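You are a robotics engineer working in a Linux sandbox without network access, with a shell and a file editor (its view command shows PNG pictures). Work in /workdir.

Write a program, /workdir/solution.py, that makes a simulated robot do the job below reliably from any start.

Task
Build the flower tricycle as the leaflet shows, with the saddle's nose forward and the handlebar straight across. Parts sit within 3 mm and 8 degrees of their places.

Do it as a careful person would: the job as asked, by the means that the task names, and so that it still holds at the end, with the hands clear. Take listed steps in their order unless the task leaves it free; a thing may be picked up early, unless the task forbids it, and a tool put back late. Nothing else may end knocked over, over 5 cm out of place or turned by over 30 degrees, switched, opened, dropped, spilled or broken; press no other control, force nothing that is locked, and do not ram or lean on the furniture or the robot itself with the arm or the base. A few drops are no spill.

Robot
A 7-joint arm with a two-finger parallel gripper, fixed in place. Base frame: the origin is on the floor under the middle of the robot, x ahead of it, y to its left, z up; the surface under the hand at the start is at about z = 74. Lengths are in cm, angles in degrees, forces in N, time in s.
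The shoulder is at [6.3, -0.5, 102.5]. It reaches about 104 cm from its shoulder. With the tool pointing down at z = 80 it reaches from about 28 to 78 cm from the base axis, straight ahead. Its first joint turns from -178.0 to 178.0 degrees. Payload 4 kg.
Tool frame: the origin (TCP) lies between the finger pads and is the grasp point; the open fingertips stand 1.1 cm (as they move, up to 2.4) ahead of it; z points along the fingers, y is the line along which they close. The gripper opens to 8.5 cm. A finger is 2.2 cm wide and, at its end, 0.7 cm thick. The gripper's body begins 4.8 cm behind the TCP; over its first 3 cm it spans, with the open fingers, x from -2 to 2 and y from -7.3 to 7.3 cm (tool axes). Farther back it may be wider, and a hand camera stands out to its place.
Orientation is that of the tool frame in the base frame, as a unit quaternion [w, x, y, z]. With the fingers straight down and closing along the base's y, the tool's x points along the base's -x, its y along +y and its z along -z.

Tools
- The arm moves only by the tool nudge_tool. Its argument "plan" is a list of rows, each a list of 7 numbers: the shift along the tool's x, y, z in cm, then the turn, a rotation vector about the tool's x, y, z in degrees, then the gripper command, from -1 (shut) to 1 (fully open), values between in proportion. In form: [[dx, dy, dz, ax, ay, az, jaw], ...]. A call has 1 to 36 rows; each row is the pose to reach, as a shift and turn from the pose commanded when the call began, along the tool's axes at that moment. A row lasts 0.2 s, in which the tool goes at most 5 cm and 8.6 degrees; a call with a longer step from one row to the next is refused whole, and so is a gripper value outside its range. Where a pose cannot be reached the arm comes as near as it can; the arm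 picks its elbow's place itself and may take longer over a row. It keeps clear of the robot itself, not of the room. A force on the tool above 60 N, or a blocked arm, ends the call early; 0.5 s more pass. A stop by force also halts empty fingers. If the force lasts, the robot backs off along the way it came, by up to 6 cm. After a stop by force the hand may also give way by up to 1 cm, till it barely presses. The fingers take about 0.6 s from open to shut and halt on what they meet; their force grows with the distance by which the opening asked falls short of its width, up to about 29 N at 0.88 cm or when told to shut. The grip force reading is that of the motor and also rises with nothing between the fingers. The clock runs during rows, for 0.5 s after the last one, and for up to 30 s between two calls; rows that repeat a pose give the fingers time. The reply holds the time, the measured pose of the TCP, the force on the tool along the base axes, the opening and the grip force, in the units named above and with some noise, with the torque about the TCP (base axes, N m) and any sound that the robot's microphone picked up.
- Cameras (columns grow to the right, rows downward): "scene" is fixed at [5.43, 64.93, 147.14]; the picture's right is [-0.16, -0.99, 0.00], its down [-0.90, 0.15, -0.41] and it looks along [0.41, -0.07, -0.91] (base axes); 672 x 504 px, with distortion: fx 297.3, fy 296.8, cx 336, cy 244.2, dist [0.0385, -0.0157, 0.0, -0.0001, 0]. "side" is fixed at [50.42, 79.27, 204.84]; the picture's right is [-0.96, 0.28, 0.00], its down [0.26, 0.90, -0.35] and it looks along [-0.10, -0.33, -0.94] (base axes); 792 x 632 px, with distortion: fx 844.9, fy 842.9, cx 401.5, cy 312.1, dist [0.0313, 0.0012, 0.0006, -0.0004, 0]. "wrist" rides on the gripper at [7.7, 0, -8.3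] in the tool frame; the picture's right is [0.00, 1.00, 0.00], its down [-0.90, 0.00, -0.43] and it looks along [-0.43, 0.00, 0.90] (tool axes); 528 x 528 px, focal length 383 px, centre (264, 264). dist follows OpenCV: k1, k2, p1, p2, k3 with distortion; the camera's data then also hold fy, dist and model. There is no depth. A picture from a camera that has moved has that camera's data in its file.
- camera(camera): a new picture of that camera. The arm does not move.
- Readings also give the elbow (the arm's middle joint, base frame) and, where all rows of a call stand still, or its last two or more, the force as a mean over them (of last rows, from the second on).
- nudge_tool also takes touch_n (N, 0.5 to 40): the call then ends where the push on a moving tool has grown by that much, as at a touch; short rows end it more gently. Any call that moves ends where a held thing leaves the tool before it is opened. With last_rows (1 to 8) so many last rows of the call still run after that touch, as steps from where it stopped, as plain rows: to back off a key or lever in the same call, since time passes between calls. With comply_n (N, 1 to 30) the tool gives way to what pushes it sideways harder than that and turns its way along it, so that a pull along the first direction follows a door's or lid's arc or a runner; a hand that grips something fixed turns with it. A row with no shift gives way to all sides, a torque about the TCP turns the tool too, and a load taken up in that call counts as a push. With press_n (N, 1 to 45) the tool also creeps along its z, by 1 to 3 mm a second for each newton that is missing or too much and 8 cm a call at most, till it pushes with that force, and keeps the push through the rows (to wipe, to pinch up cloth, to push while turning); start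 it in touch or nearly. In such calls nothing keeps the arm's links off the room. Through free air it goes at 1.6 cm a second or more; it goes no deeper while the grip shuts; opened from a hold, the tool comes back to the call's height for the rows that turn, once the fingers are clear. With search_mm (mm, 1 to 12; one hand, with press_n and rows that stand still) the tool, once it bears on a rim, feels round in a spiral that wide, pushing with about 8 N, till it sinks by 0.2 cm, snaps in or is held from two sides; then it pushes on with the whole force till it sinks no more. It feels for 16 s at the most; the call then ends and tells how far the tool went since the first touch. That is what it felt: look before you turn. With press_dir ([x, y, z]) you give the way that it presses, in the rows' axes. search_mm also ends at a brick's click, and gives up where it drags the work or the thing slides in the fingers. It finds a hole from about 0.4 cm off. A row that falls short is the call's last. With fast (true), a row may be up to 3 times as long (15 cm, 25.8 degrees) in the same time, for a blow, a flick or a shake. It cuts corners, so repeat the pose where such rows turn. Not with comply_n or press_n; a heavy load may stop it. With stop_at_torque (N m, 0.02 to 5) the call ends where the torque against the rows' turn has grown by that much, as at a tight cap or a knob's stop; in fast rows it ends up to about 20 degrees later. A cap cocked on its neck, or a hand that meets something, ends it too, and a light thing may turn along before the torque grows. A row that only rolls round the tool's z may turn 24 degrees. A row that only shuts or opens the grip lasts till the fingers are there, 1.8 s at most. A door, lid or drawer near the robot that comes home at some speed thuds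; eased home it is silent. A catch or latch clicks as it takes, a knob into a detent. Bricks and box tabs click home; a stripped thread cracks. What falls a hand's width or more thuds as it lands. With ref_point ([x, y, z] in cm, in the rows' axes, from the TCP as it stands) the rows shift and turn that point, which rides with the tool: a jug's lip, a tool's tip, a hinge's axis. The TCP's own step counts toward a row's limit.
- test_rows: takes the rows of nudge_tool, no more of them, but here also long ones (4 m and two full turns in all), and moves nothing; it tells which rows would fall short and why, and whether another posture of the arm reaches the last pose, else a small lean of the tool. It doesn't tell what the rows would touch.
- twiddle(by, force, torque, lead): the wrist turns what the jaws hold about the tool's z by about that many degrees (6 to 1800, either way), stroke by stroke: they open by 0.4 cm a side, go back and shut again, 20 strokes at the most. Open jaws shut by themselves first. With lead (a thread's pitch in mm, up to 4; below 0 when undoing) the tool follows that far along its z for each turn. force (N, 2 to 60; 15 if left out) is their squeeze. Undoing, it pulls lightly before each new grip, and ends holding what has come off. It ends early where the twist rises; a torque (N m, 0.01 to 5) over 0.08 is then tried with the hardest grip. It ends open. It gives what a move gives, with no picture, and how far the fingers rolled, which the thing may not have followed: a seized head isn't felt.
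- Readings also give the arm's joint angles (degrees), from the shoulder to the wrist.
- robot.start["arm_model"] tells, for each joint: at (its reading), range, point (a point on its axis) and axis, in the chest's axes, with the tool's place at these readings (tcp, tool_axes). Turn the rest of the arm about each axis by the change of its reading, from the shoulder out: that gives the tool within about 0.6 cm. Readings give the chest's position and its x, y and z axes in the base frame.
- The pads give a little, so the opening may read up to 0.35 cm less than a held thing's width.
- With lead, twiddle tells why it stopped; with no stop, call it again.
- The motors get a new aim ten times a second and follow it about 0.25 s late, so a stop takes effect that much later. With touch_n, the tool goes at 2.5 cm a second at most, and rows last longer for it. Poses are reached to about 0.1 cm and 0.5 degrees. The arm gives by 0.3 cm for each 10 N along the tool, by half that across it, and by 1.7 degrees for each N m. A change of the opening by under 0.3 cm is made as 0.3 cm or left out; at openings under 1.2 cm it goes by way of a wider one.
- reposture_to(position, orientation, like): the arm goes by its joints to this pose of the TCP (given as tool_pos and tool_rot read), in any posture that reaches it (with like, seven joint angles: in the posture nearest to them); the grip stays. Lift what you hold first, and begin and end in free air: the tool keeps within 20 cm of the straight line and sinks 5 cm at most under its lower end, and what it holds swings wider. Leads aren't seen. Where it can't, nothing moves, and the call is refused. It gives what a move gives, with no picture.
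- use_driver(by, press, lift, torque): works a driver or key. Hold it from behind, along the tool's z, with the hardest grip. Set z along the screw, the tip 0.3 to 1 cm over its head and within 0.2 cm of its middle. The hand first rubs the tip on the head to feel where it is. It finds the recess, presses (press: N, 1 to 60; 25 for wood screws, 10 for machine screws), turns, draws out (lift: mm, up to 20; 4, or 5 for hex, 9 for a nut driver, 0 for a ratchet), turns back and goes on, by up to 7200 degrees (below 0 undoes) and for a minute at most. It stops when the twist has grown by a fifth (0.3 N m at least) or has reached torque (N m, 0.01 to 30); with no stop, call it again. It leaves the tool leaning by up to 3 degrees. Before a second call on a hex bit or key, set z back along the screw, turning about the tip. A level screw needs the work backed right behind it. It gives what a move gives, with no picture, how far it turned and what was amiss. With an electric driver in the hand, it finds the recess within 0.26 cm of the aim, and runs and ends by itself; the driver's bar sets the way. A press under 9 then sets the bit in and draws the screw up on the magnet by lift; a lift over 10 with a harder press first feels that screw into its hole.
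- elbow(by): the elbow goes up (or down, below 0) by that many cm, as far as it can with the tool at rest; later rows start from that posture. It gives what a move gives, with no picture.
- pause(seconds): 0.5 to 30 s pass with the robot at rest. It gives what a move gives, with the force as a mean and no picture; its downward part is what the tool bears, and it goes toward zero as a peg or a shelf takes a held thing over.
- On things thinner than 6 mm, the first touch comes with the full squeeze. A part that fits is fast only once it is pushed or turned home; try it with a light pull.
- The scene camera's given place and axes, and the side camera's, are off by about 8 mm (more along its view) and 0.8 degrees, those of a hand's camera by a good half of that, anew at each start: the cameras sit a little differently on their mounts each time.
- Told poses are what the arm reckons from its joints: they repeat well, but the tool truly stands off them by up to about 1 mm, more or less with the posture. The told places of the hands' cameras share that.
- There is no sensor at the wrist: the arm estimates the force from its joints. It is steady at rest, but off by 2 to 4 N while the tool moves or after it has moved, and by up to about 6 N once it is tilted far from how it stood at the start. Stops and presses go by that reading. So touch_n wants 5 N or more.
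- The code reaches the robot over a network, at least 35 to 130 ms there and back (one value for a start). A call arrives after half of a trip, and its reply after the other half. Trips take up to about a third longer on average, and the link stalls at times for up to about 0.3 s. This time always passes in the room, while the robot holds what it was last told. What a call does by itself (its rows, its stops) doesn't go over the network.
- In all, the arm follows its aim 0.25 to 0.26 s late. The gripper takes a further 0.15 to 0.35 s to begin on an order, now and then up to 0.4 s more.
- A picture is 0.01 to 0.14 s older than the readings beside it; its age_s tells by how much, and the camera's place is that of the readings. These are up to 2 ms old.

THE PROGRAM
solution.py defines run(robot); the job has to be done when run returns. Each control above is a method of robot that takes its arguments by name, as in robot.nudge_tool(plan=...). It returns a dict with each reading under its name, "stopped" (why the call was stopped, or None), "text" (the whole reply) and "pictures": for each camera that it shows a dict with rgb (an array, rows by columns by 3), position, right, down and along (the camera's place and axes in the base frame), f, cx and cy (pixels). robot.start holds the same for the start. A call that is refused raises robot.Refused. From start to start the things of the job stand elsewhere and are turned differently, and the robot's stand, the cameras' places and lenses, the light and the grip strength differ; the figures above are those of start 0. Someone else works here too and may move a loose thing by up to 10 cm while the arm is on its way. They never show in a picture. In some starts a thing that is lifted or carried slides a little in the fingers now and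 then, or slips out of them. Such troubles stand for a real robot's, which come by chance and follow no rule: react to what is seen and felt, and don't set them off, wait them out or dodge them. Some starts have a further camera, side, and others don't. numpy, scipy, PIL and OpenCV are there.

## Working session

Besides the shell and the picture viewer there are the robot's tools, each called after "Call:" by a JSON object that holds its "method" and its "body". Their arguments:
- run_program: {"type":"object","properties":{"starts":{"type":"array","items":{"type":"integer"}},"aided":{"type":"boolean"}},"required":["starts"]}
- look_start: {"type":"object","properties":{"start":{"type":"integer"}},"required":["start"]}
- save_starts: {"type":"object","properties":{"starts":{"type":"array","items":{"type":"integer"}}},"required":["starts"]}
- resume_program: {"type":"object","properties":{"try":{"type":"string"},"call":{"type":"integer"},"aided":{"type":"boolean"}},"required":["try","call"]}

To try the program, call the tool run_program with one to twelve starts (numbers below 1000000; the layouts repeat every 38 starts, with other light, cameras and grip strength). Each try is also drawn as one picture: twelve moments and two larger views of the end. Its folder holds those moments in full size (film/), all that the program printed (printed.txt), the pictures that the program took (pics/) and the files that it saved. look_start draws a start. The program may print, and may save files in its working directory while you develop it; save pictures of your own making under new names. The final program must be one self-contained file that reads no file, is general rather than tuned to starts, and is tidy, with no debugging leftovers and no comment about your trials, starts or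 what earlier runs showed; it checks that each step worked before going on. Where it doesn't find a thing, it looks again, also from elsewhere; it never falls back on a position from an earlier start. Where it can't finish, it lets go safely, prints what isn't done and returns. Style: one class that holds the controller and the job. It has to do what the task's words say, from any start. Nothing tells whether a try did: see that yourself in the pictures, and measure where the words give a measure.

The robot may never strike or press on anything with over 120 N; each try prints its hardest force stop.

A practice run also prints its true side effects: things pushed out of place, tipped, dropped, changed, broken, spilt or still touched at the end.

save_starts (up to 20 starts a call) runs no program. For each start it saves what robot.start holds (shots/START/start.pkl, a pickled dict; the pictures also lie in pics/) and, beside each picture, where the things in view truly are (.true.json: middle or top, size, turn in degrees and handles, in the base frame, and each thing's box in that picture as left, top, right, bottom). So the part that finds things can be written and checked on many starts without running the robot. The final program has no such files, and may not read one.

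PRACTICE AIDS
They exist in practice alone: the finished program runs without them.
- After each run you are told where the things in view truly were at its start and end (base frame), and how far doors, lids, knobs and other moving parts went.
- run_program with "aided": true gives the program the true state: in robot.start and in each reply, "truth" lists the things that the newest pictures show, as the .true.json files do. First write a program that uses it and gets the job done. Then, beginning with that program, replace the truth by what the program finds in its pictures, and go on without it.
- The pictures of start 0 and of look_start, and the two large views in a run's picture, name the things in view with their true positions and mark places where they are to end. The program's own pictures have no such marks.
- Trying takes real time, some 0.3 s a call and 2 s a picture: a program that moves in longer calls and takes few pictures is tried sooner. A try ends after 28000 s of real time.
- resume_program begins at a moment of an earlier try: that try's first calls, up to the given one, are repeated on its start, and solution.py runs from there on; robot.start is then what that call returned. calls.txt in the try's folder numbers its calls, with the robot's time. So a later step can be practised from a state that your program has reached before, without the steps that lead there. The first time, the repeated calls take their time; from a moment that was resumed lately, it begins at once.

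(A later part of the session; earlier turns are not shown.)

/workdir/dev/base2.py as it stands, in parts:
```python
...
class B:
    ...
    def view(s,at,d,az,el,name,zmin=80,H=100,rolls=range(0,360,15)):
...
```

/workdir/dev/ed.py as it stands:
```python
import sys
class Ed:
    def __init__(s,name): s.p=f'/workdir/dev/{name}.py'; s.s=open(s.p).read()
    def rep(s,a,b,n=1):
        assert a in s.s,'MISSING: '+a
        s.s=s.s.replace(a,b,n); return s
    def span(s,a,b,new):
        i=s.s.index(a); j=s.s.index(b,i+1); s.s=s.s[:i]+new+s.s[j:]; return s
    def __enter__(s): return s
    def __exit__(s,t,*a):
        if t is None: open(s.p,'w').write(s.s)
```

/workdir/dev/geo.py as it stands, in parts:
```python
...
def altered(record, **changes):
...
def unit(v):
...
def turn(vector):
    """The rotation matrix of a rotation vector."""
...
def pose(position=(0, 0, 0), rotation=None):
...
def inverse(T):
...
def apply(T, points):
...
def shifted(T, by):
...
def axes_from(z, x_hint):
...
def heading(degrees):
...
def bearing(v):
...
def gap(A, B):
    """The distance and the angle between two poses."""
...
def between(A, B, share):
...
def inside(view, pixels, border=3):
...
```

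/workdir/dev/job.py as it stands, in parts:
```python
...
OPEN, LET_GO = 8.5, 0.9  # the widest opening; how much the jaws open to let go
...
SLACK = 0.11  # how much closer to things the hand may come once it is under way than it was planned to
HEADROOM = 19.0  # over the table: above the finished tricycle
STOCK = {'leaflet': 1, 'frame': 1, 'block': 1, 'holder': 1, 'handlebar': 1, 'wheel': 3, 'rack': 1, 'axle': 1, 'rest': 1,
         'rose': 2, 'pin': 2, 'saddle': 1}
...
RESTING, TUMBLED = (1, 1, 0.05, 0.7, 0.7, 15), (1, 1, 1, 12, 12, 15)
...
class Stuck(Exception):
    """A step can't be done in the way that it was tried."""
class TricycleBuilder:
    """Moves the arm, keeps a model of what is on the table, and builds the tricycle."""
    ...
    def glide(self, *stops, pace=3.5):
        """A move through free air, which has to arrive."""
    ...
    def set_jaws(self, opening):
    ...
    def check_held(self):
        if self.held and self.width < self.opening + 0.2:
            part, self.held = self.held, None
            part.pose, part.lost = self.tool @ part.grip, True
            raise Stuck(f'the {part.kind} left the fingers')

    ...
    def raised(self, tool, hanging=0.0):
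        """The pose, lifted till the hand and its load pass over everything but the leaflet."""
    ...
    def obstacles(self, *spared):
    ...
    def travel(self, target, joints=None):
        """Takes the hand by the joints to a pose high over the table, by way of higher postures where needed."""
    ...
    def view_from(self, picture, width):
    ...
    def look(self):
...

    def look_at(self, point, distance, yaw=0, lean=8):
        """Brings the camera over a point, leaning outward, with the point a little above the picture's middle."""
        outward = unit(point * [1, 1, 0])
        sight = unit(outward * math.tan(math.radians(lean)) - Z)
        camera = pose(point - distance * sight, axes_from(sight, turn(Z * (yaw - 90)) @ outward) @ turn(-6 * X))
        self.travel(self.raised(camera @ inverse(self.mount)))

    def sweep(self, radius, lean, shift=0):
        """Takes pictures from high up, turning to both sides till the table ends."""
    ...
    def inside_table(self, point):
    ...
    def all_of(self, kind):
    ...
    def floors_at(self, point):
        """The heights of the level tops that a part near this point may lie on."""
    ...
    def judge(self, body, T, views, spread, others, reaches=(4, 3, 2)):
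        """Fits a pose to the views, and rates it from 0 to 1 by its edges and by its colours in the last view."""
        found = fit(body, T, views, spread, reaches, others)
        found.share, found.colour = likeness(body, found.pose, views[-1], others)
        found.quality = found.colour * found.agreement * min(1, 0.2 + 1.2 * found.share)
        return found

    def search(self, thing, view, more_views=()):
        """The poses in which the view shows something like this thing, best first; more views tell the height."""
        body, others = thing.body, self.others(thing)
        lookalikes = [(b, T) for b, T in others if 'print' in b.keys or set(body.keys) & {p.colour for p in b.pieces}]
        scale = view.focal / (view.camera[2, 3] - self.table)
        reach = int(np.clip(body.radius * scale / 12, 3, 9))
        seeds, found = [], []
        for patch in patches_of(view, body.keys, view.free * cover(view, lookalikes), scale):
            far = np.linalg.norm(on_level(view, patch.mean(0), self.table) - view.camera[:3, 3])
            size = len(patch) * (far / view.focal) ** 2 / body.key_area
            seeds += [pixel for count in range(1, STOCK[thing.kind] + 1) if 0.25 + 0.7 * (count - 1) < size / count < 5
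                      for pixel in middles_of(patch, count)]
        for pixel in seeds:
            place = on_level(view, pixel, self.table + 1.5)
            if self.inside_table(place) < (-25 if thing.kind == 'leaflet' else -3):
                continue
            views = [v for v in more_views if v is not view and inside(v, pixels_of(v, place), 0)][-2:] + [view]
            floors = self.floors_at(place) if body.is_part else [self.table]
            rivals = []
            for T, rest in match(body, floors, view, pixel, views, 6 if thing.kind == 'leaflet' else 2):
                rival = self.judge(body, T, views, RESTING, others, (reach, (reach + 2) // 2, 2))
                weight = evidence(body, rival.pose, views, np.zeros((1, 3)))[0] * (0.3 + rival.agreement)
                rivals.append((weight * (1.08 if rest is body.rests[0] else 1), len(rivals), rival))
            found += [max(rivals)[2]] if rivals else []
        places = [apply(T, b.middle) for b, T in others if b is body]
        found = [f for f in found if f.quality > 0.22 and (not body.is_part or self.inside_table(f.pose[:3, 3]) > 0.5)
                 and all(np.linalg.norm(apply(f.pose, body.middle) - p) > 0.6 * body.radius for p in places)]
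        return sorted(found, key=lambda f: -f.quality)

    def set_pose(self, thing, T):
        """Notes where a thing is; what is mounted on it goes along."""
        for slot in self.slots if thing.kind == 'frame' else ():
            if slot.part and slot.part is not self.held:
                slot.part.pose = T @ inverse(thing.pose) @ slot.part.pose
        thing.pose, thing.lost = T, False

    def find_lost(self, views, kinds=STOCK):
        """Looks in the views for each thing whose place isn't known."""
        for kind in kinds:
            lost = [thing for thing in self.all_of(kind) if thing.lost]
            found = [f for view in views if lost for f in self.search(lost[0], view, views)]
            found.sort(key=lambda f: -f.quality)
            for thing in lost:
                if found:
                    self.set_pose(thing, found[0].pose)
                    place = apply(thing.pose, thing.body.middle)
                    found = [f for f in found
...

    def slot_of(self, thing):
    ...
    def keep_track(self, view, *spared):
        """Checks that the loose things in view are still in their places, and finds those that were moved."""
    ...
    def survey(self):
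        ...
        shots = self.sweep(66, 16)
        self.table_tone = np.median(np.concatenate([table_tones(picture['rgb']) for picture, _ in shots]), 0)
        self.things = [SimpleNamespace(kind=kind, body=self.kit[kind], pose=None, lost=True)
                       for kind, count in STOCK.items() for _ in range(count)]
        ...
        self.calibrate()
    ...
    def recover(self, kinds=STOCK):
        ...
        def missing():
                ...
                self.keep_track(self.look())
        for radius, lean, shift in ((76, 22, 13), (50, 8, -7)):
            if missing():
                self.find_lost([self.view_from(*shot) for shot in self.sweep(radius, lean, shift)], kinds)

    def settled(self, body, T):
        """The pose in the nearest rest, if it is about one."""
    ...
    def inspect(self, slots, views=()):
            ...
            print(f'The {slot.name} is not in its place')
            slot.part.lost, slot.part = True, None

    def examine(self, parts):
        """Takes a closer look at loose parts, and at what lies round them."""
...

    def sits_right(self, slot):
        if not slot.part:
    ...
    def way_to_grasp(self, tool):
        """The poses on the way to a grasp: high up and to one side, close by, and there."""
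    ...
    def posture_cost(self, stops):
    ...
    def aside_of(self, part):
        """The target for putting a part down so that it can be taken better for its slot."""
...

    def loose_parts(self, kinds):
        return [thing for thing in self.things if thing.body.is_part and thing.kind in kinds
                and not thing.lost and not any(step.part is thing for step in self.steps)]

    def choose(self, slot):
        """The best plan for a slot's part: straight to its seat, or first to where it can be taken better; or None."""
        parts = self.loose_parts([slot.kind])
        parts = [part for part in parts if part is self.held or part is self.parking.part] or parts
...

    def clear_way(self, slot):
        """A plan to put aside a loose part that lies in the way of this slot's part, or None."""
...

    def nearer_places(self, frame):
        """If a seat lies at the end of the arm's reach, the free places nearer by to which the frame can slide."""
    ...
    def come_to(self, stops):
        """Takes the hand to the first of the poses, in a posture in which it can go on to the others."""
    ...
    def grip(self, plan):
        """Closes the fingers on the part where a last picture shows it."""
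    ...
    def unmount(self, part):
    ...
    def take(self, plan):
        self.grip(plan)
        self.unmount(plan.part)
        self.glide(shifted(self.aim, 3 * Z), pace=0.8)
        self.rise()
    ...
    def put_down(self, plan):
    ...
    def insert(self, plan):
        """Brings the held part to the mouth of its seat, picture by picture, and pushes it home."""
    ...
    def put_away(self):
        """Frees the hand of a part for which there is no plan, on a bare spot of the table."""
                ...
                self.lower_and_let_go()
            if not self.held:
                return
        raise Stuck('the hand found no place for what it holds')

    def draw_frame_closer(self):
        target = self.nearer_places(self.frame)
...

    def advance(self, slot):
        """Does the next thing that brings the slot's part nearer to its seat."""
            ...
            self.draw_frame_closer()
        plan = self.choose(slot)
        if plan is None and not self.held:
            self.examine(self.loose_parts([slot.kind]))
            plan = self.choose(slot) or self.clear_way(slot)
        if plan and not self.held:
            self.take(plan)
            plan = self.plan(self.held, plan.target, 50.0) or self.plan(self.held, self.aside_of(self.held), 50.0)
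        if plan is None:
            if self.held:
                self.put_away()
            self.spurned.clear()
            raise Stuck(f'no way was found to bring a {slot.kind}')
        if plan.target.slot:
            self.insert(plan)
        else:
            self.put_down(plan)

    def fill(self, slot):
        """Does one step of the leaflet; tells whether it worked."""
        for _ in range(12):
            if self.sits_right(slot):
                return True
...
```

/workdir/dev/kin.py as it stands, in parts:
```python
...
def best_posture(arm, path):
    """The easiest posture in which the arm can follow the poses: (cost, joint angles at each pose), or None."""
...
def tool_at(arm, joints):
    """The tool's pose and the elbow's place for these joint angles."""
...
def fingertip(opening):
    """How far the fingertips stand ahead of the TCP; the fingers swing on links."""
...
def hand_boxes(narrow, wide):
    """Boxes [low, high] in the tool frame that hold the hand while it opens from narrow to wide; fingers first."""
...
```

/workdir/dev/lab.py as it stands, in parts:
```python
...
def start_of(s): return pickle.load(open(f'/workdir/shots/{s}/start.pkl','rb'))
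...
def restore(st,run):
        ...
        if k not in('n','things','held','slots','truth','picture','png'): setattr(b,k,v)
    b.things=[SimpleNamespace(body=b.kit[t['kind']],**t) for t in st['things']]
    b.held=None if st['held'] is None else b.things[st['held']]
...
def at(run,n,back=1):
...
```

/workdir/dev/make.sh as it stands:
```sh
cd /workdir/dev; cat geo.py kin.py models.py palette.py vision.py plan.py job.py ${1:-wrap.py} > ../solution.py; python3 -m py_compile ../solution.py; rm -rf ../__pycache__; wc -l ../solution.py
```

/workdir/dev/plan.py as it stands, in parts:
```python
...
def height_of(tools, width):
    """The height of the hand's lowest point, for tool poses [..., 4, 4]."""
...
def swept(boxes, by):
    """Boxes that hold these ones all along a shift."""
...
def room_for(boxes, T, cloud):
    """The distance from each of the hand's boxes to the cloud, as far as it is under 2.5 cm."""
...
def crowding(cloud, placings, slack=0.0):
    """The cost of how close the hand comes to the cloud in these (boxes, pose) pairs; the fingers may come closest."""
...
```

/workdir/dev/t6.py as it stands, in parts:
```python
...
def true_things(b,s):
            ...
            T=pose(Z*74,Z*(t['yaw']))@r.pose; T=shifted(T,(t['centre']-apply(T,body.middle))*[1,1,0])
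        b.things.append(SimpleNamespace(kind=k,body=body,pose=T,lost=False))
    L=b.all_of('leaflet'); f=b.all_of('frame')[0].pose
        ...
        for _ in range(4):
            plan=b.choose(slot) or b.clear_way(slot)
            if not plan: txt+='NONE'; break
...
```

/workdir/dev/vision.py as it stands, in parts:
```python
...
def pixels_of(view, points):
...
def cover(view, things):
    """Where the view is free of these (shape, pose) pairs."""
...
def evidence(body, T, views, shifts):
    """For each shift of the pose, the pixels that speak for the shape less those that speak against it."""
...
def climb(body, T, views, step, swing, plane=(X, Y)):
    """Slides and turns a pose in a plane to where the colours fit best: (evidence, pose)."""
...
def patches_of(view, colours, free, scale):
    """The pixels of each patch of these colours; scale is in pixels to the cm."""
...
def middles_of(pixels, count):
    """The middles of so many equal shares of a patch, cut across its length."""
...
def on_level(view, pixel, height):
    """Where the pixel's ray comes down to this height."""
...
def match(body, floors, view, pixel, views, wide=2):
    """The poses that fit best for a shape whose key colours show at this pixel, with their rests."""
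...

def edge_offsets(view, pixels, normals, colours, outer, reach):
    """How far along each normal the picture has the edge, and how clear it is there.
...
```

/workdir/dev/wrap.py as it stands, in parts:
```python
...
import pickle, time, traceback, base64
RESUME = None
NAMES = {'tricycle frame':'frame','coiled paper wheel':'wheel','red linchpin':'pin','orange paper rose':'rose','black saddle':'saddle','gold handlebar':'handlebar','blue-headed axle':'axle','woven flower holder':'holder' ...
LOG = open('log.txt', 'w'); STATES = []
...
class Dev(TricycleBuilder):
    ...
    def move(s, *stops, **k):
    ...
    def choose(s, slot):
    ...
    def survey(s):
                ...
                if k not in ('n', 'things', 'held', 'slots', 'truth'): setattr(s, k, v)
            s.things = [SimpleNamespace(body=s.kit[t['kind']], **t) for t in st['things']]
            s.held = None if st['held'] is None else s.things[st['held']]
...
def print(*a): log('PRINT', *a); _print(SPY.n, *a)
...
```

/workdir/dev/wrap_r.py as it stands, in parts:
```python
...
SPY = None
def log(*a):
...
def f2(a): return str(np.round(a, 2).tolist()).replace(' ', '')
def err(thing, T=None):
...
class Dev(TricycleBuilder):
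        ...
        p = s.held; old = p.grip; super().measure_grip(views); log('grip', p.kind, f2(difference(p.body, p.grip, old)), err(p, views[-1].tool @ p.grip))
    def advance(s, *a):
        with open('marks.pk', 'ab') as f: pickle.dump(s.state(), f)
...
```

View /workdir/shots/36/pics/000_scene.png

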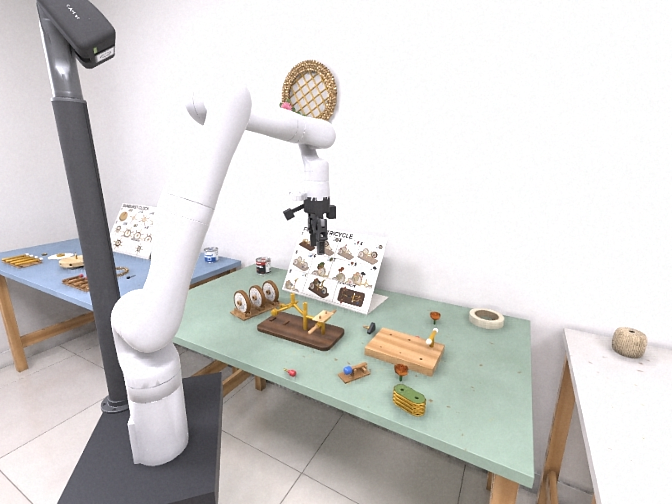

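```bash
cd /workdir/dev; python3 - <<'E'
from ed import Ed
with Ed('vision') as e:
    e.rep('''def edge_offsets(''','''def match_tumbled(body, floor, pixel, views):
    """The poses that fit best for a part that may lie any way and at any height; the pixel is of the last view."""
    key = body.skin.points[np.isin(body.skin.colours, body.keys)].mean(0)
    places = np.array([on_level(views[-1], pixel, floor + height) for height in np.arange(0.5, 15, 0.4)])
    scores = sum(evidence(body, pose(-R @ key, R), views, places) for R in (np.eye(3), turn(90 * X), turn(90 * Y)))
    if scores.max() < 0:
        return []
    grid, tried = np.mgrid[-1:2, -1:2, -1:2].reshape(3, -1).T * body.radius / 6, []
    for k, spin in itertools.product(range(90), [0] if body.round else range(0, 360 // len(body.alike), 30)):
        R = turn(Z * 137.5 * k) @ turn(Y * math.degrees(math.acos(1 - (k + 0.5) / 45))) @ turn(Z * spin)
        T = pose(places[scores.argmax()] - R @ key, R)
        nearby = evidence(body, T, views, grid)
        tried.append((nearby.max(), shifted(T, grid[nearby.argmax()])))
    found = sorted(tried, key=lambda f: -f[0])[:8]
    for plane in ((X, Y), (Y, Z), (Z, X)):
        found = [climb(body, T, views, body.radius / 16, 8, plane) for _, T in found]
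    return [T for _, T in sorted(found, key=lambda f: -f[0])[:5]]


def edge_offsets(''')
with Ed('job') as e:
    e.rep('''        """Fits a pose to the views, and rates it from 0 to 1 by its edges and by its colours in the last view."""
''','''        """Fits a pose to the views, and rates it by its edges and colours: from 0 to 1, and by how much it explains."""
''')
    e.rep("""0.2 + 1.2 * found.share)
""","""0.2 + 1.2 * found.share)
        found.weight = evidence(body, found.pose, views, np.zeros((1, 3)))[0] * (0.3 + found.agreement)
""")
    e.span("    def search(self, thing, view, more_views=()):","    def set_pose(",'''    def seeds_of(self, thing, view):
        """The pixels at which the view has about enough of the thing's key colours that no known thing accounts for."""
        body, seeds = thing.body, []
        lookalikes = [(altered(b, pieces=[p for p in b.pieces if p.colour != 'walnut']), T) for b, T in self.others(thing)
                      if 'print' in b.keys or set(body.keys) & {p.colour for p in b.pieces}]
        for patch in patches_of(view, body.keys, view.free * cover(view, lookalikes), self.scale_of(view)):
            far = np.linalg.norm(on_level(view, patch.mean(0), self.table) - view.camera[:3, 3])
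            size = len(patch) * (far / view.focal) ** 2 / body.key_area
            seeds += [pixel for count in range(1, STOCK[thing.kind] + 1) if 0.25 + 0.7 * (count - 1) < size / count < 5
                      for pixel in middles_of(patch, count)]
        return seeds

    def scale_of(self, view):
        return view.focal / (view.camera[2, 3] - self.table)

    def search(self, thing, view, more_views=(), fallen=False):
        """The poses in which the view shows something like this thing, best first; more views tell the height.

        A fallen part may lie in none of its usual rests."""
        body, others, found = thing.body, self.others(thing), []
        reach = int(np.clip(body.radius * self.scale_of(view) / 12, 3, 9))
        reaches = reach, (reach + 2) // 2, 2
        for pixel in self.seeds_of(thing, view):
            place = on_level(view, pixel, self.table + 1.5)
            if self.inside_table(place) < (-25 if thing.kind == 'leaflet' else -3):
                continue
            views = [v for v in more_views if v is not view and inside(v, pixels_of(v, place), 0)][-2:] + [view]
            floors = self.floors_at(place) if body.is_part else [self.table]
            rivals = [(self.judge(body, T, views, RESTING, others, reaches), 1.08 if rest is body.rests[0] else 1)
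                      for T, rest in match(body, floors, view, pixel, views, 6 if thing.kind == 'leaflet' else 2)]
            if fallen and len(views) > 1 and all(rival.quality < 0.6 for rival, _ in rivals):
                rivals += [(self.judge(body, T, views, TUMBLED, others, reaches), 0.9)
                           for T in match_tumbled(body, self.table, pixel, views)]
            found += [max(rivals, key=lambda r: r[0].weight * r[1])[0]] if rivals else []
        places = [apply(T, b.middle) for b, T in others if b is body]
        found = [f for f in found if f.quality > 0.22 and (not body.is_part or self.inside_table(f.pose[:3, 3]) > 0.5)
                 and all(np.linalg.norm(apply(f.pose, body.middle) - p) > 0.6 * body.radius for p in places)]
        return sorted(found, key=lambda f: -f.quality)

''')
    e.rep("def find_lost(self, views, kinds=STOCK):","def find_lost(self, views, kinds=STOCK, fallen=False):")
    e.rep("self.search(lost[0], view, views)]","self.search(lost[0], view, views, fallen and lost[0].body.is_part)]")
    e.rep("pose=None, lost=True)","pose=None, lost=True, doubtful=False)")
    e.rep("part.pose, part.lost = self.tool @ part.grip, True","part.pose, part.lost, part.doubtful = self.tool @ part.grip, True, True")
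    e.rep("""        for radius, lean, shift in ((76, 22, 13), (50, 8, -7)):
            if missing():
                self.find_lost([self.view_from(*shot) for shot in self.sweep(radius, lean, shift)], kinds)
""","""            if thing.lost and thing.doubtful:
                self.examine(thing)
        for radius, lean, shift, fallen in ((76, 22, 13, False), (50, 8, -7, True), (66, 16, 0, True)):
            if missing():
                self.find_lost([self.view_from(*shot) for shot in self.sweep(radius, lean, shift)], kinds, fallen)
""")
    e.span("    def examine(self, parts):","    def sits_right(",'''    def examine(self, part):
        """Looks closely and from three sides for a part that may lie any way, and at what lies round it."""
        views, place = [], apply(part.pose, part.body.middle) * [1, 1, 0] + Z * (self.table + 2)
        for yaw in (-80, 0, 80):
            with contextlib.suppress(Stuck):
                self.look_at(place, 30, yaw, lean=max(0, np.linalg.norm(place[:2]) - 60), slant=18)
                self.set_jaws(OPEN)
                views.append(self.look())
                self.keep_track(views[-1], part)
        part.lost = True
        self.find_lost(views, [part.kind], fallen=True)
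        part.doubtful = part.lost

''')
    e.rep('''    def look_at(self, point, distance, yaw=0, lean=8):
        """Brings the camera over a point, leaning outward, with the point a little above the picture's middle."""
        outward = unit(point * [1, 1, 0])
        sight = unit(outward * math.tan(math.radians(lean)) - Z)
''','''    def look_at(self, point, distance, yaw=0, lean=8, slant=0):
        """Brings the camera over a point, looking outward by lean and toward the hand's side by slant."""
        outward = unit(point * [1, 1, 0])
        sight = unit(outward * math.tan(math.radians(lean)) - turn(Z * yaw) @ outward * math.tan(math.radians(slant)) - Z)
''')
    e.span("    def clear_way(self, slot):","    def nearer_places(",'''    def plan_shove(self, part):
        """Where the shut fingers come down and where they end, to push a part out of a tight spot; or None."""
        own, cloud, boxes = apply(part.pose, part.body.cloud), self.obstacles(part), swept(hand_boxes(0, 0), -5 * Z)
        middle, floor, options = own.mean(0), max(own[:, 2].min(), self.table), []
        around = cKDTree(cloud[cloud[:, 2] > floor + 0.3])
        for way, yaw, tilt in itertools.product(range(0, 360, 15), range(0, 360, 90), (0, -30, 30)):
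            push, tool = heading(way), pose(rotation=axes_from(-Z, heading(way + yaw)) @ turn(Y * tilt))
            tool = shifted(tool, (middle - fingertip(0) * tool[:3, 2]) * [1, 1, 0] + Z * (floor + 0.25 - height_of(tool, 0)))
            back = next(by for by in itertools.count(1, 0.25) if room_for(boxes, shifted(tool, -by * push), own).min() > 0.3)
            first, last = shifted(tool, -back * push), shifted(tool, (SHOVE - back) * push)
            cost = crowding(cloud, [(boxes, between(first, last, share)) for share in np.linspace(0, 1, 5)])
            if cost < np.inf and self.inside_table(middle + SHOVE * push) > min(8, self.inside_table(middle)):
                cost += self.posture_cost(self.way_to_grasp(first)) - 2 * min(around.query(own[::4] + SHOVE * push)[0].min(), 4)
                options += [(cost, len(options), first, last)] * bool(cost < np.inf)
        return min(options)[2:] if options else None

''')
    e.rep("HEADROOM = 19.0","SHOVE = 5.0  # how far a part that can't be gripped is pushed\nHEADROOM = 19.0")
    e.rep('''    def draw_frame_closer(self):''','''    def shove(self, part):
        """Pushes a part that can't be gripped where it lies out into the open."""
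        ends = self.plan_shove(part)
        if ends is None:
            raise Stuck(f'the {part.kind} lies out of reach')
        (first, last), (high, near, _) = ends, self.way_to_grasp(ends[0])
        self.come_to([high, near, first])
        self.spurned.append(first)
        self.set_jaws(0)
        self.glide(near)
        if not self.move(first, pace=0.5, touch_n=9) or gap(self.tool, first)[0] < 0.5:
            self.move(last, pace=0.4, touch_n=9)
        part.pose, part.doubtful = shifted(part.pose, (self.tool - first)[:3, 3] * [1, 1, 0]), True
        self.move(self.aim @ pose((0, 0, -5)))

    def draw_frame_closer(self):''')
    e.rep("""        plan = self.choose(slot)
        if plan is None and not self.held:
            self.examine(self.loose_parts([slot.kind]))
            plan = self.choose(slot) or self.clear_way(slot)
        if plan and not self.held:
            self.take(plan)
            plan = self.plan(self.held, plan.target, 50.0) or self.plan(self.held, self.aside_of(self.held), 50.0)
        if plan is None:
            if self.held:
                self.put_away()
            self.spurned.clear()
            raise Stuck(f'no way was found to bring a {slot.kind}')
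        if plan.target.slot:
            self.insert(plan)
        else:
            self.put_down(plan)
""","""        plan = self.choose(slot) if self.held else self.fetch(slot)
        if plan and plan.target.slot:
            self.insert(plan)
        elif plan:
            self.put_down(plan)
        elif self.held:
            self.put_away()
""")
    e.rep('''    def advance(self, slot):''','''    def fetch(self, slot):
        """Takes up a part for the slot, and gives the plan for it; a part that can't be taken is pushed free."""
        for part in self.loose_parts(slot.kind):
            if part.doubtful:
                self.examine(part)
        self.draw_frame_closer()
        plan, parts = self.choose(slot), self.loose_parts(slot.kind)
        if plan:
            self.take(plan)
            return self.plan(self.held, plan.target, 50.0) or self.plan(self.held, self.aside_of(self.held), 50.0)
        if not parts:
            raise Stuck(f'no {slot.kind} was found')
        self.examine(parts[0])
        if not parts[0].lost and self.choose(slot) is None:
            self.shove(parts[0])
        return None

    def advance(self, slot):''')
    e.rep("""        if not self.held:
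            self.draw_frame_closer()
        plan = self.choose(slot) if""","""        plan = self.choose(slot) if""")
    e.rep("""    def loose_parts(self, kinds):
        return [thing for thing in self.things if thing.body.is_part and thing.kind in kinds
                and not thing.lost and not any(step.part is thing for step in self.steps)]
""","""    def loose_parts(self, kind):
        return [part for part in self.all_of(kind) if not part.lost and not any(step.part is part for step in self.steps)]
""")
    e.rep("parts = self.loose_parts([slot.kind])","parts = self.loose_parts(slot.kind)")
    e.rep("""        self.grip(plan)
        self.unmount(plan.part)
""","""        plan.part.doubtful = not self.slot_of(plan.part)
        self.grip(plan)
        plan.part.doubtful = False
        self.unmount(plan.part)
""")
    e.rep("slot.part.lost, slot.part = True, None","slot.part.lost, slot.part.doubtful, slot.part = True, True, None")
    e.rep("for _ in range(12):\n            if self.sits_right","for _ in range(16):\n            if self.sits_right")
E
sed -i 's/plan=b.choose(slot) or b.clear_way(slot)/plan=b.choose(slot)\n            if not plan and (sh:=b.plan_shove(p:=b.loose_parts(slot.kind)[0])): p.pose=shifted(p.pose,(sh[1]-sh[0])[:3,3]*0.9); txt+="SHOVE%.0f,%.0f"%(bearing((sh[1]-sh[0])[:3,3]),angle(sh[0][:3,2],-Z)); continue/' t6.py; sed -i 's/pose=T,lost=False/pose=T,lost=False,doubtful=False/' t6.py
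sed -i "s/b.things=\[SimpleNamespace(body=b.kit\[t\['kind'\]\],\*\*t)/b.things=[SimpleNamespace(body=b.kit[t['kind']],**{'doubtful':False,**t})/" lab.py
sed -i "s/SimpleNamespace(body=s.kit\[t\['kind'\]\], \*\*t)/SimpleNamespace(body=s.kit[t['kind']], **{'doubtful': t['lost'], **t})/" wrap.py
cd ..; export OMP_NUM_THREADS=1; python3 dev/t6.py 36 & cat > /tmp/a.py <<'E'
exec(open('/workdir/dev/lab.py').read())
b,V,tr=at('020_start13',201,3)
w=b.loose_parts('wheel')[0]; w.lost=True
t=time.time(); b.find_lost(V,['wheel'],True); print(time.time()-t,w.pose)
for f in b.search(w,V[-1],V,True)+b.search(w,V[-1],V): print(f.quality,f.weight,f.agreement)
E
python3 /tmp/a.py; wait
```

```text
36 51s wh:3(-8,37) wh:3 pi:7(-8,83)P1 pi:NONE wh:2 ax:3 ho:1 ro:2 ro:4(-30,-30) sa:9(-8,82)P1 ha:0
39.00201940536499 [[-0.654 -0.756  0.015 35.996]
 [ 0.756 -0.654  0.004 19.909]
 [ 0.007  0.014  1.    76.705]
 [ 0.     0.     0.     1.   ]]
0.725521239094145 20406.05469389125 0.7882376734992939
0.7226617336347431 20437.337892929736 0.789497356453639
0.7219648247391434 20441.093400957347 0.787652260391228
0.35909239612859695 11023.538681655746 0.4157638215054502
0.35420402901112874 10940.552937329112 0.4090995439982943
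0.3351305037750427 10259.756637097764 0.3966991708472941
```

```bash
cd /workdir; cat > /tmp/a.py <<'E'
import sys; sys.argv=['x']
src=open('/workdir/dev/t6.py').read().split("if __name__")[0]; exec(src)
b=TricycleBuilder(SimpleNamespace(start=start_of(36))); true_things(b,36)
bl=b.all_of('block')[0]
for t in b.things: print(t.kind, (inverse(bl.pose)@t.pose)[:3,3], (inverse(bl.pose)@t.pose)[:3,2], t.pose[:3,3])
p=max(b.all_of('pin'),key=lambda t:np.linalg.norm(t.pose[:2,3]))
print(b.inside_table(p.pose[:3,3]))
print(b.plan_shove(p))
E
python3 /tmp/a.py
```

```text
frame [-34.245  -6.078   0.   ] [0. 0. 1.] [40.8 37.2 74. ]
wheel [-59.456  -7.454   5.1  ] [-0.191 -0.982  0.   ] [22.6 54.7 79.1]
wheel [-58.192  -1.112   5.1  ] [-0.191 -0.982  0.   ] [28.1 58.1 79.1]
wheel [-57.215   5.36    5.1  ] [-0.191 -0.982  0.   ] [33.5 61.8 79.1]
pin [-23.589 -25.84    0.8  ] [ 0.998 -0.07   0.   ] [33.614 15.929 74.8  ]
rose [  3.422 -12.899   2.   ] [0. 0. 1.] [61.5  5.  76. ]
pin [-0.279  8.102  0.8  ] [0.934 0.358 0.   ] [74.335 22.029 74.8  ]
rose [ 2.958 22.674  2.   ] [0. 0. 1.] [87.2 29.6 76. ]
saddle [-15.158   6.11    1.138] [0.07  0.998 0.   ] [62.731 31.553 75.138]
handlebar [6.724 3.985 2.443] [0. 0. 1.] [76.1   14.1   76.443]
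axle [ -8.813 -18.065   2.1  ] [-0.5   -0.866  0.   ] [49.378 10.425 76.1  ]
holder [  8.143 -20.446   0.   ] [0. 0. 1.] [59.2 -3.6 74. ]
rest [ -8.175 -17.125   0.   ] [0. 0. 1.] [50.5 10.6 74. ]
block [0. 0. 0.] [0. 0. 1.] [68.6 16.3 74. ]
leaflet [-40.697  26.739   0.   ] [0. 0. 1.] [60.4 64.3 74. ]
18.01440194442887
None
```

```bash
cd /workdir; cat >> /tmp/a.py <<'E'
part=p; self=b
own, cloud, boxes = apply(part.pose, part.body.cloud), self.obstacles(part), swept(hand_boxes(0, 0), -5 * Z)
middle, floor = own.mean(0), max(own[:, 2].min(), self.table)
print(apply(inverse(bl.pose),middle), bearing(bl.pose[:3,0]), fingertip(0))
for way, yaw, tilt in itertools.product([120,135,150,300,315], range(0, 360, 90), (0, -30, 30)):
    push, tool = heading(way), pose(rotation=axes_from(-Z, heading(way + yaw)) @ turn(Y * tilt))
    tool = shifted(tool, (middle - fingertip(0) * tool[:3, 2]) * [1, 1, 0] + Z * (floor + 0.25 - height_of(tool, 0)))
    back = next(by for by in itertools.count(1, 0.25) if room_for(boxes, shifted(tool, -by * push), own).min() > 0.3)
    first, last = shifted(tool, -back * push), shifted(tool, (SHOVE - back) * push)
    r=[room_for(boxes,between(first,last,s),cloud) for s in (0,1)]
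    print(way,yaw,tilt,back,[(x[:10].min().round(2),x[:10].argmin()%5,x[10:].min().round(2)) for x in r], self.posture_cost(self.way_to_grasp(first)))
E
python3 /tmp/a.py | tail -61 | sed 's/np.float64//g; s/np.int64//g' | head -40
```

```text
[0.445 8.379 0.802] -47.0 2.4236352085016737
120 0 0 3.0 [((0.0), (0), (1.23)), ((0.31), (1), (2.5))] inf
120 0 -30 3.5 [((0.0), (0), (2.5)), ((0.31), (1), (2.5))] 0.21599050120470953
120 0 30 2.75 [((0.0), (0), (0.04)), ((0.15), (1), (0.72))] inf
120 90 0 3.25 [((0.0), (0), (0.82)), ((0.54), (0), (2.5))] inf
120 90 -30 3.0 [((0.0), (0), (0.99)), ((0.0), (0), (1.98))] 1.4641550512298
120 90 30 3.25 [((0.0), (0), (1.54)), ((0.69), (0), (2.5))] inf
120 180 0 3.0 [((0.0), (0), (1.23)), ((0.31), (1), (2.5))] inf
120 180 -30 2.75 [((0.0), (0), (0.04)), ((0.15), (1), (0.45))] inf
120 180 30 3.5 [((0.0), (0), (2.5)), ((0.31), (1), (2.5))] 0.15107762154869586
120 270 0 3.25 [((0.0), (0), (0.82)), ((0.54), (0), (2.5))] inf
120 270 -30 3.25 [((0.0), (0), (0.74)), ((0.69), (0), (0.01))] inf
120 270 30 3.0 [((0.0), (0), (0.99)), ((0.0), (0), (2.5))] 0.4908765446846929
135 0 0 3.0 [((0.11), (1), (1.26)), ((0.0), (1), (2.5))] inf
135 0 -30 3.5 [((0.11), (1), (1.98)), ((0.0), (1), (1.74))] 0.2443094394597904
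135 0 30 2.75 [((0.0), (0), (0.29)), ((0.0), (1), (0.89))] inf
135 90 0 3.25 [((0.0), (3), (0.82)), ((0.19), (0), (2.5))] inf
135 90 -30 3.25 [((0.0), (0), (0.0)), ((0.0), (0), (1.98))] 0.5419872378600284
135 90 30 3.25 [((0.53), (0), (2.5)), ((0.38), (0), (2.5))] inf
135 180 0 3.0 [((0.11), (1), (1.26)), ((0.0), (1), (2.5))] inf
135 180 -30 2.75 [((0.0), (0), (0.29)), ((0.0), (1), (0.59))] inf
135 180 30 3.5 [((0.11), (1), (2.5)), ((0.0), (1), (2.5))] 0.11057331928999728
135 270 0 3.25 [((0.0), (3), (0.82)), ((0.19), (0), (2.5))] inf
135 270 -30 3.25 [((0.53), (0), (0.01)), ((0.38), (0), (1.32))] inf
135 270 30 3.25 [((0.0), (0), (0.0)), ((0.0), (0), (2.5))] 0.21515310580237784
150 0 0 3.0 [((0.0), (3), (0.97)), ((0.0), (0), (2.5))] inf
150 0 -30 3.5 [((0.62), (1), (1.98)), ((0.0), (0), (2.2))] 0.36761673446825927
150 0 30 3.0 [((0.0), (2), (0.59)), ((0.0), (0), (1.19))] inf
150 90 0 3.25 [((0.0), (3), (0.83)), ((0.0), (0), (2.5))] inf
150 90 -30 3.25 [((0.0), (2), (0.0)), ((0.0), (0), (1.49))] 0.3826116347182588
150 90 30 3.25 [((1.22), (0), (2.5)), ((0.0), (0), (2.5))] inf
150 180 0 3.0 [((0.0), (3), (0.97)), ((0.0), (0), (2.5))] inf
150 180 -30 3.0 [((0.0), (2), (0.59)), ((0.0), (0), (0.97))] inf
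150 180 30 3.5 [((0.62), (1), (2.5)), ((0.0), (0), (2.5))] 0.14060103227018145
150 270 0 3.25 [((0.0), (3), (0.83)), ((0.0), (0), (2.5))] inf
150 270 -30 3.25 [((1.22), (0), (0.35)), ((0.0), (0), (2.5))] inf
150 270 30 3.25 [((0.0), (2), (0.0)), ((0.0), (0), (1.49))] 0.14611692845952573
300 0 0 3.5 [((0.65), (1), (2.5)), ((0.0), (1), (2.39))] 1.1135790373150833
300 0 -30 3.5 [((0.43), (1), (0.0)), ((0.0), (0), (0.0))] inf
300 0 30 2.25 [((0.51), (1), (2.5)), ((0.0), (0), (2.5))] 0.20978301051181106
```

```bash
cd /workdir/dev; python3 - <<'E'
from ed import Ed
with Ed('job') as e:
    e.rep("for way, yaw, tilt in itertools.product(range(0, 360, 15), range(0, 360, 90), (0, -30, 30)):","for way, yaw, tilt, side in itertools.product(range(0, 360, 15), range(0, 360, 90), (0, -30, 30), (0, -0.7, 0.7)):")
    e.rep("""            tool = shifted(tool, (middle - fingertip(0) * tool[:3, 2]) * [1, 1, 0] + Z * (floor + 0.25 - height_of(tool, 0)))
""","""            place = middle + side * heading(way + 90) - fingertip(0) * tool[:3, 2]
            tool = shifted(tool, [*place[:2], floor + 0.25 - height_of(tool, 0)])
""")
    e.rep("""            cost = crowding(cloud, [(boxes, between(first, last, share)) for share in np.linspace(0, 1, 5)])
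""","""            cost = 3 * abs(side) + crowding(cloud, [(boxes, between(first, last, share)) for share in np.linspace(0, 1, 5)])
""")
    e.rep("""                options += [(cost, len(options), first, last)] * bool(cost < np.inf)
        return min(options)[2:] if options else None
""","""                best = (cost, (first, last)) if cost < best[0] else best
        return best[1]
""")
    e.rep("middle, floor, options = own.mean(0), max(own[:, 2].min(), self.table), []","middle, floor, best = own.mean(0), max(own[:, 2].min(), self.table), (np.inf, None)")
with Ed('wrap') as e:
    e.rep("RESUME = None","RESUME = None\nDROPS = 0")
    e.rep("    def advance(s, *a):",'''    def examine(s, part):
        t = time.process_time(); super().examine(part); log('EXAMINED', part.kind, 'LOST' if part.lost else f2(part.pose[:3, 3]) + ' ' + err(part), 'settled', s.settled(part.body, part.pose) is not None, 'cpu %.0f' % (time.process_time() - t))
    def shove(s, part):
        log('SHOVE', part.kind); super().shove(part)
    def come_to(s, stops):
        if DROPS and s.held and not getattr(s.held, 'dropped', 0):
            s.held.dropped = 1; rnd = np.random.default_rng(int(1000 * abs(SPY.start['tool_pos'][0])) + SPY.n)
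            if rnd.random() < DROPS:
                q = best_posture(s.arm, stops)[1][0]; q = s.joints + min(1, rnd.uniform(0.1, 1.15)) * (q - s.joints)
                s.travel(s.raised(tool_at(s.arm, q)[0])); old = s.opening; log('DROP', s.held.kind, f2(s.tool[:3, 3]))
                s.set_jaws(old + 2.5); s.set_jaws(old); s.check_held()
        super().come_to(stops)
    def advance(s, *a):''')
E
sed -i 's/PLAN|MOUNTED/PLAN|DROP|EXAMINED|SHOVE|MOUNTED/' S; cd ..; OMP_NUM_THREADS=1 python3 dev/t6.py 36
```

```text
36 62s wh:3(-8,37) wh:3 pi:7(-8,83)P1 pi:SHOVE-45,30NONE wh:2 ax:3 ho:1 ro:2 ro:4(-30,-30) sa:9(-8,82)P1 ha:0
```

```bash
cd /workdir/dev; python3 - <<'E'
from ed import Ed
with Ed('job') as e:
    e.rep("""            if cost < np.inf and self.inside_table(middle + SHOVE * push) > min(8, self.inside_table(middle)):
                cost += self.posture_cost(self.way_to_grasp(first)) - 2 * min(around.query(own[::4] + SHOVE * push)[0].min(), 4)
""","""            end = middle + SHOVE * push
            if cost < np.inf and self.inside_table(end) > min(8, self.inside_table(middle)):
                room = 2 * min(around.query(own[::4] + SHOVE * push)[0].min(), 4) + min(around.query(end + 6 * Z)[0], 8)
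                cost += self.posture_cost(self.way_to_grasp(first)) + 0.2 * abs(np.linalg.norm(end[:2]) - 54) - room
""")
with Ed('wrap') as e:
    e.rep("DROPS = 0\n","DROPS = 0.45\n")
E
cd ..; OMP_NUM_THREADS=1 python3 dev/t6.py 36; sh dev/make.sh
```

```text
36 62s wh:3(-8,37) wh:3 pi:7(-8,83)P1 pi:SHOVE135,30w1.9:18A6(-8,83)P1 wh:2 ax:3 ho:1 ro:2 ro:4(-30,-30) sa:9(-8,82)P1 ha:0
2100 ../solution.py
```

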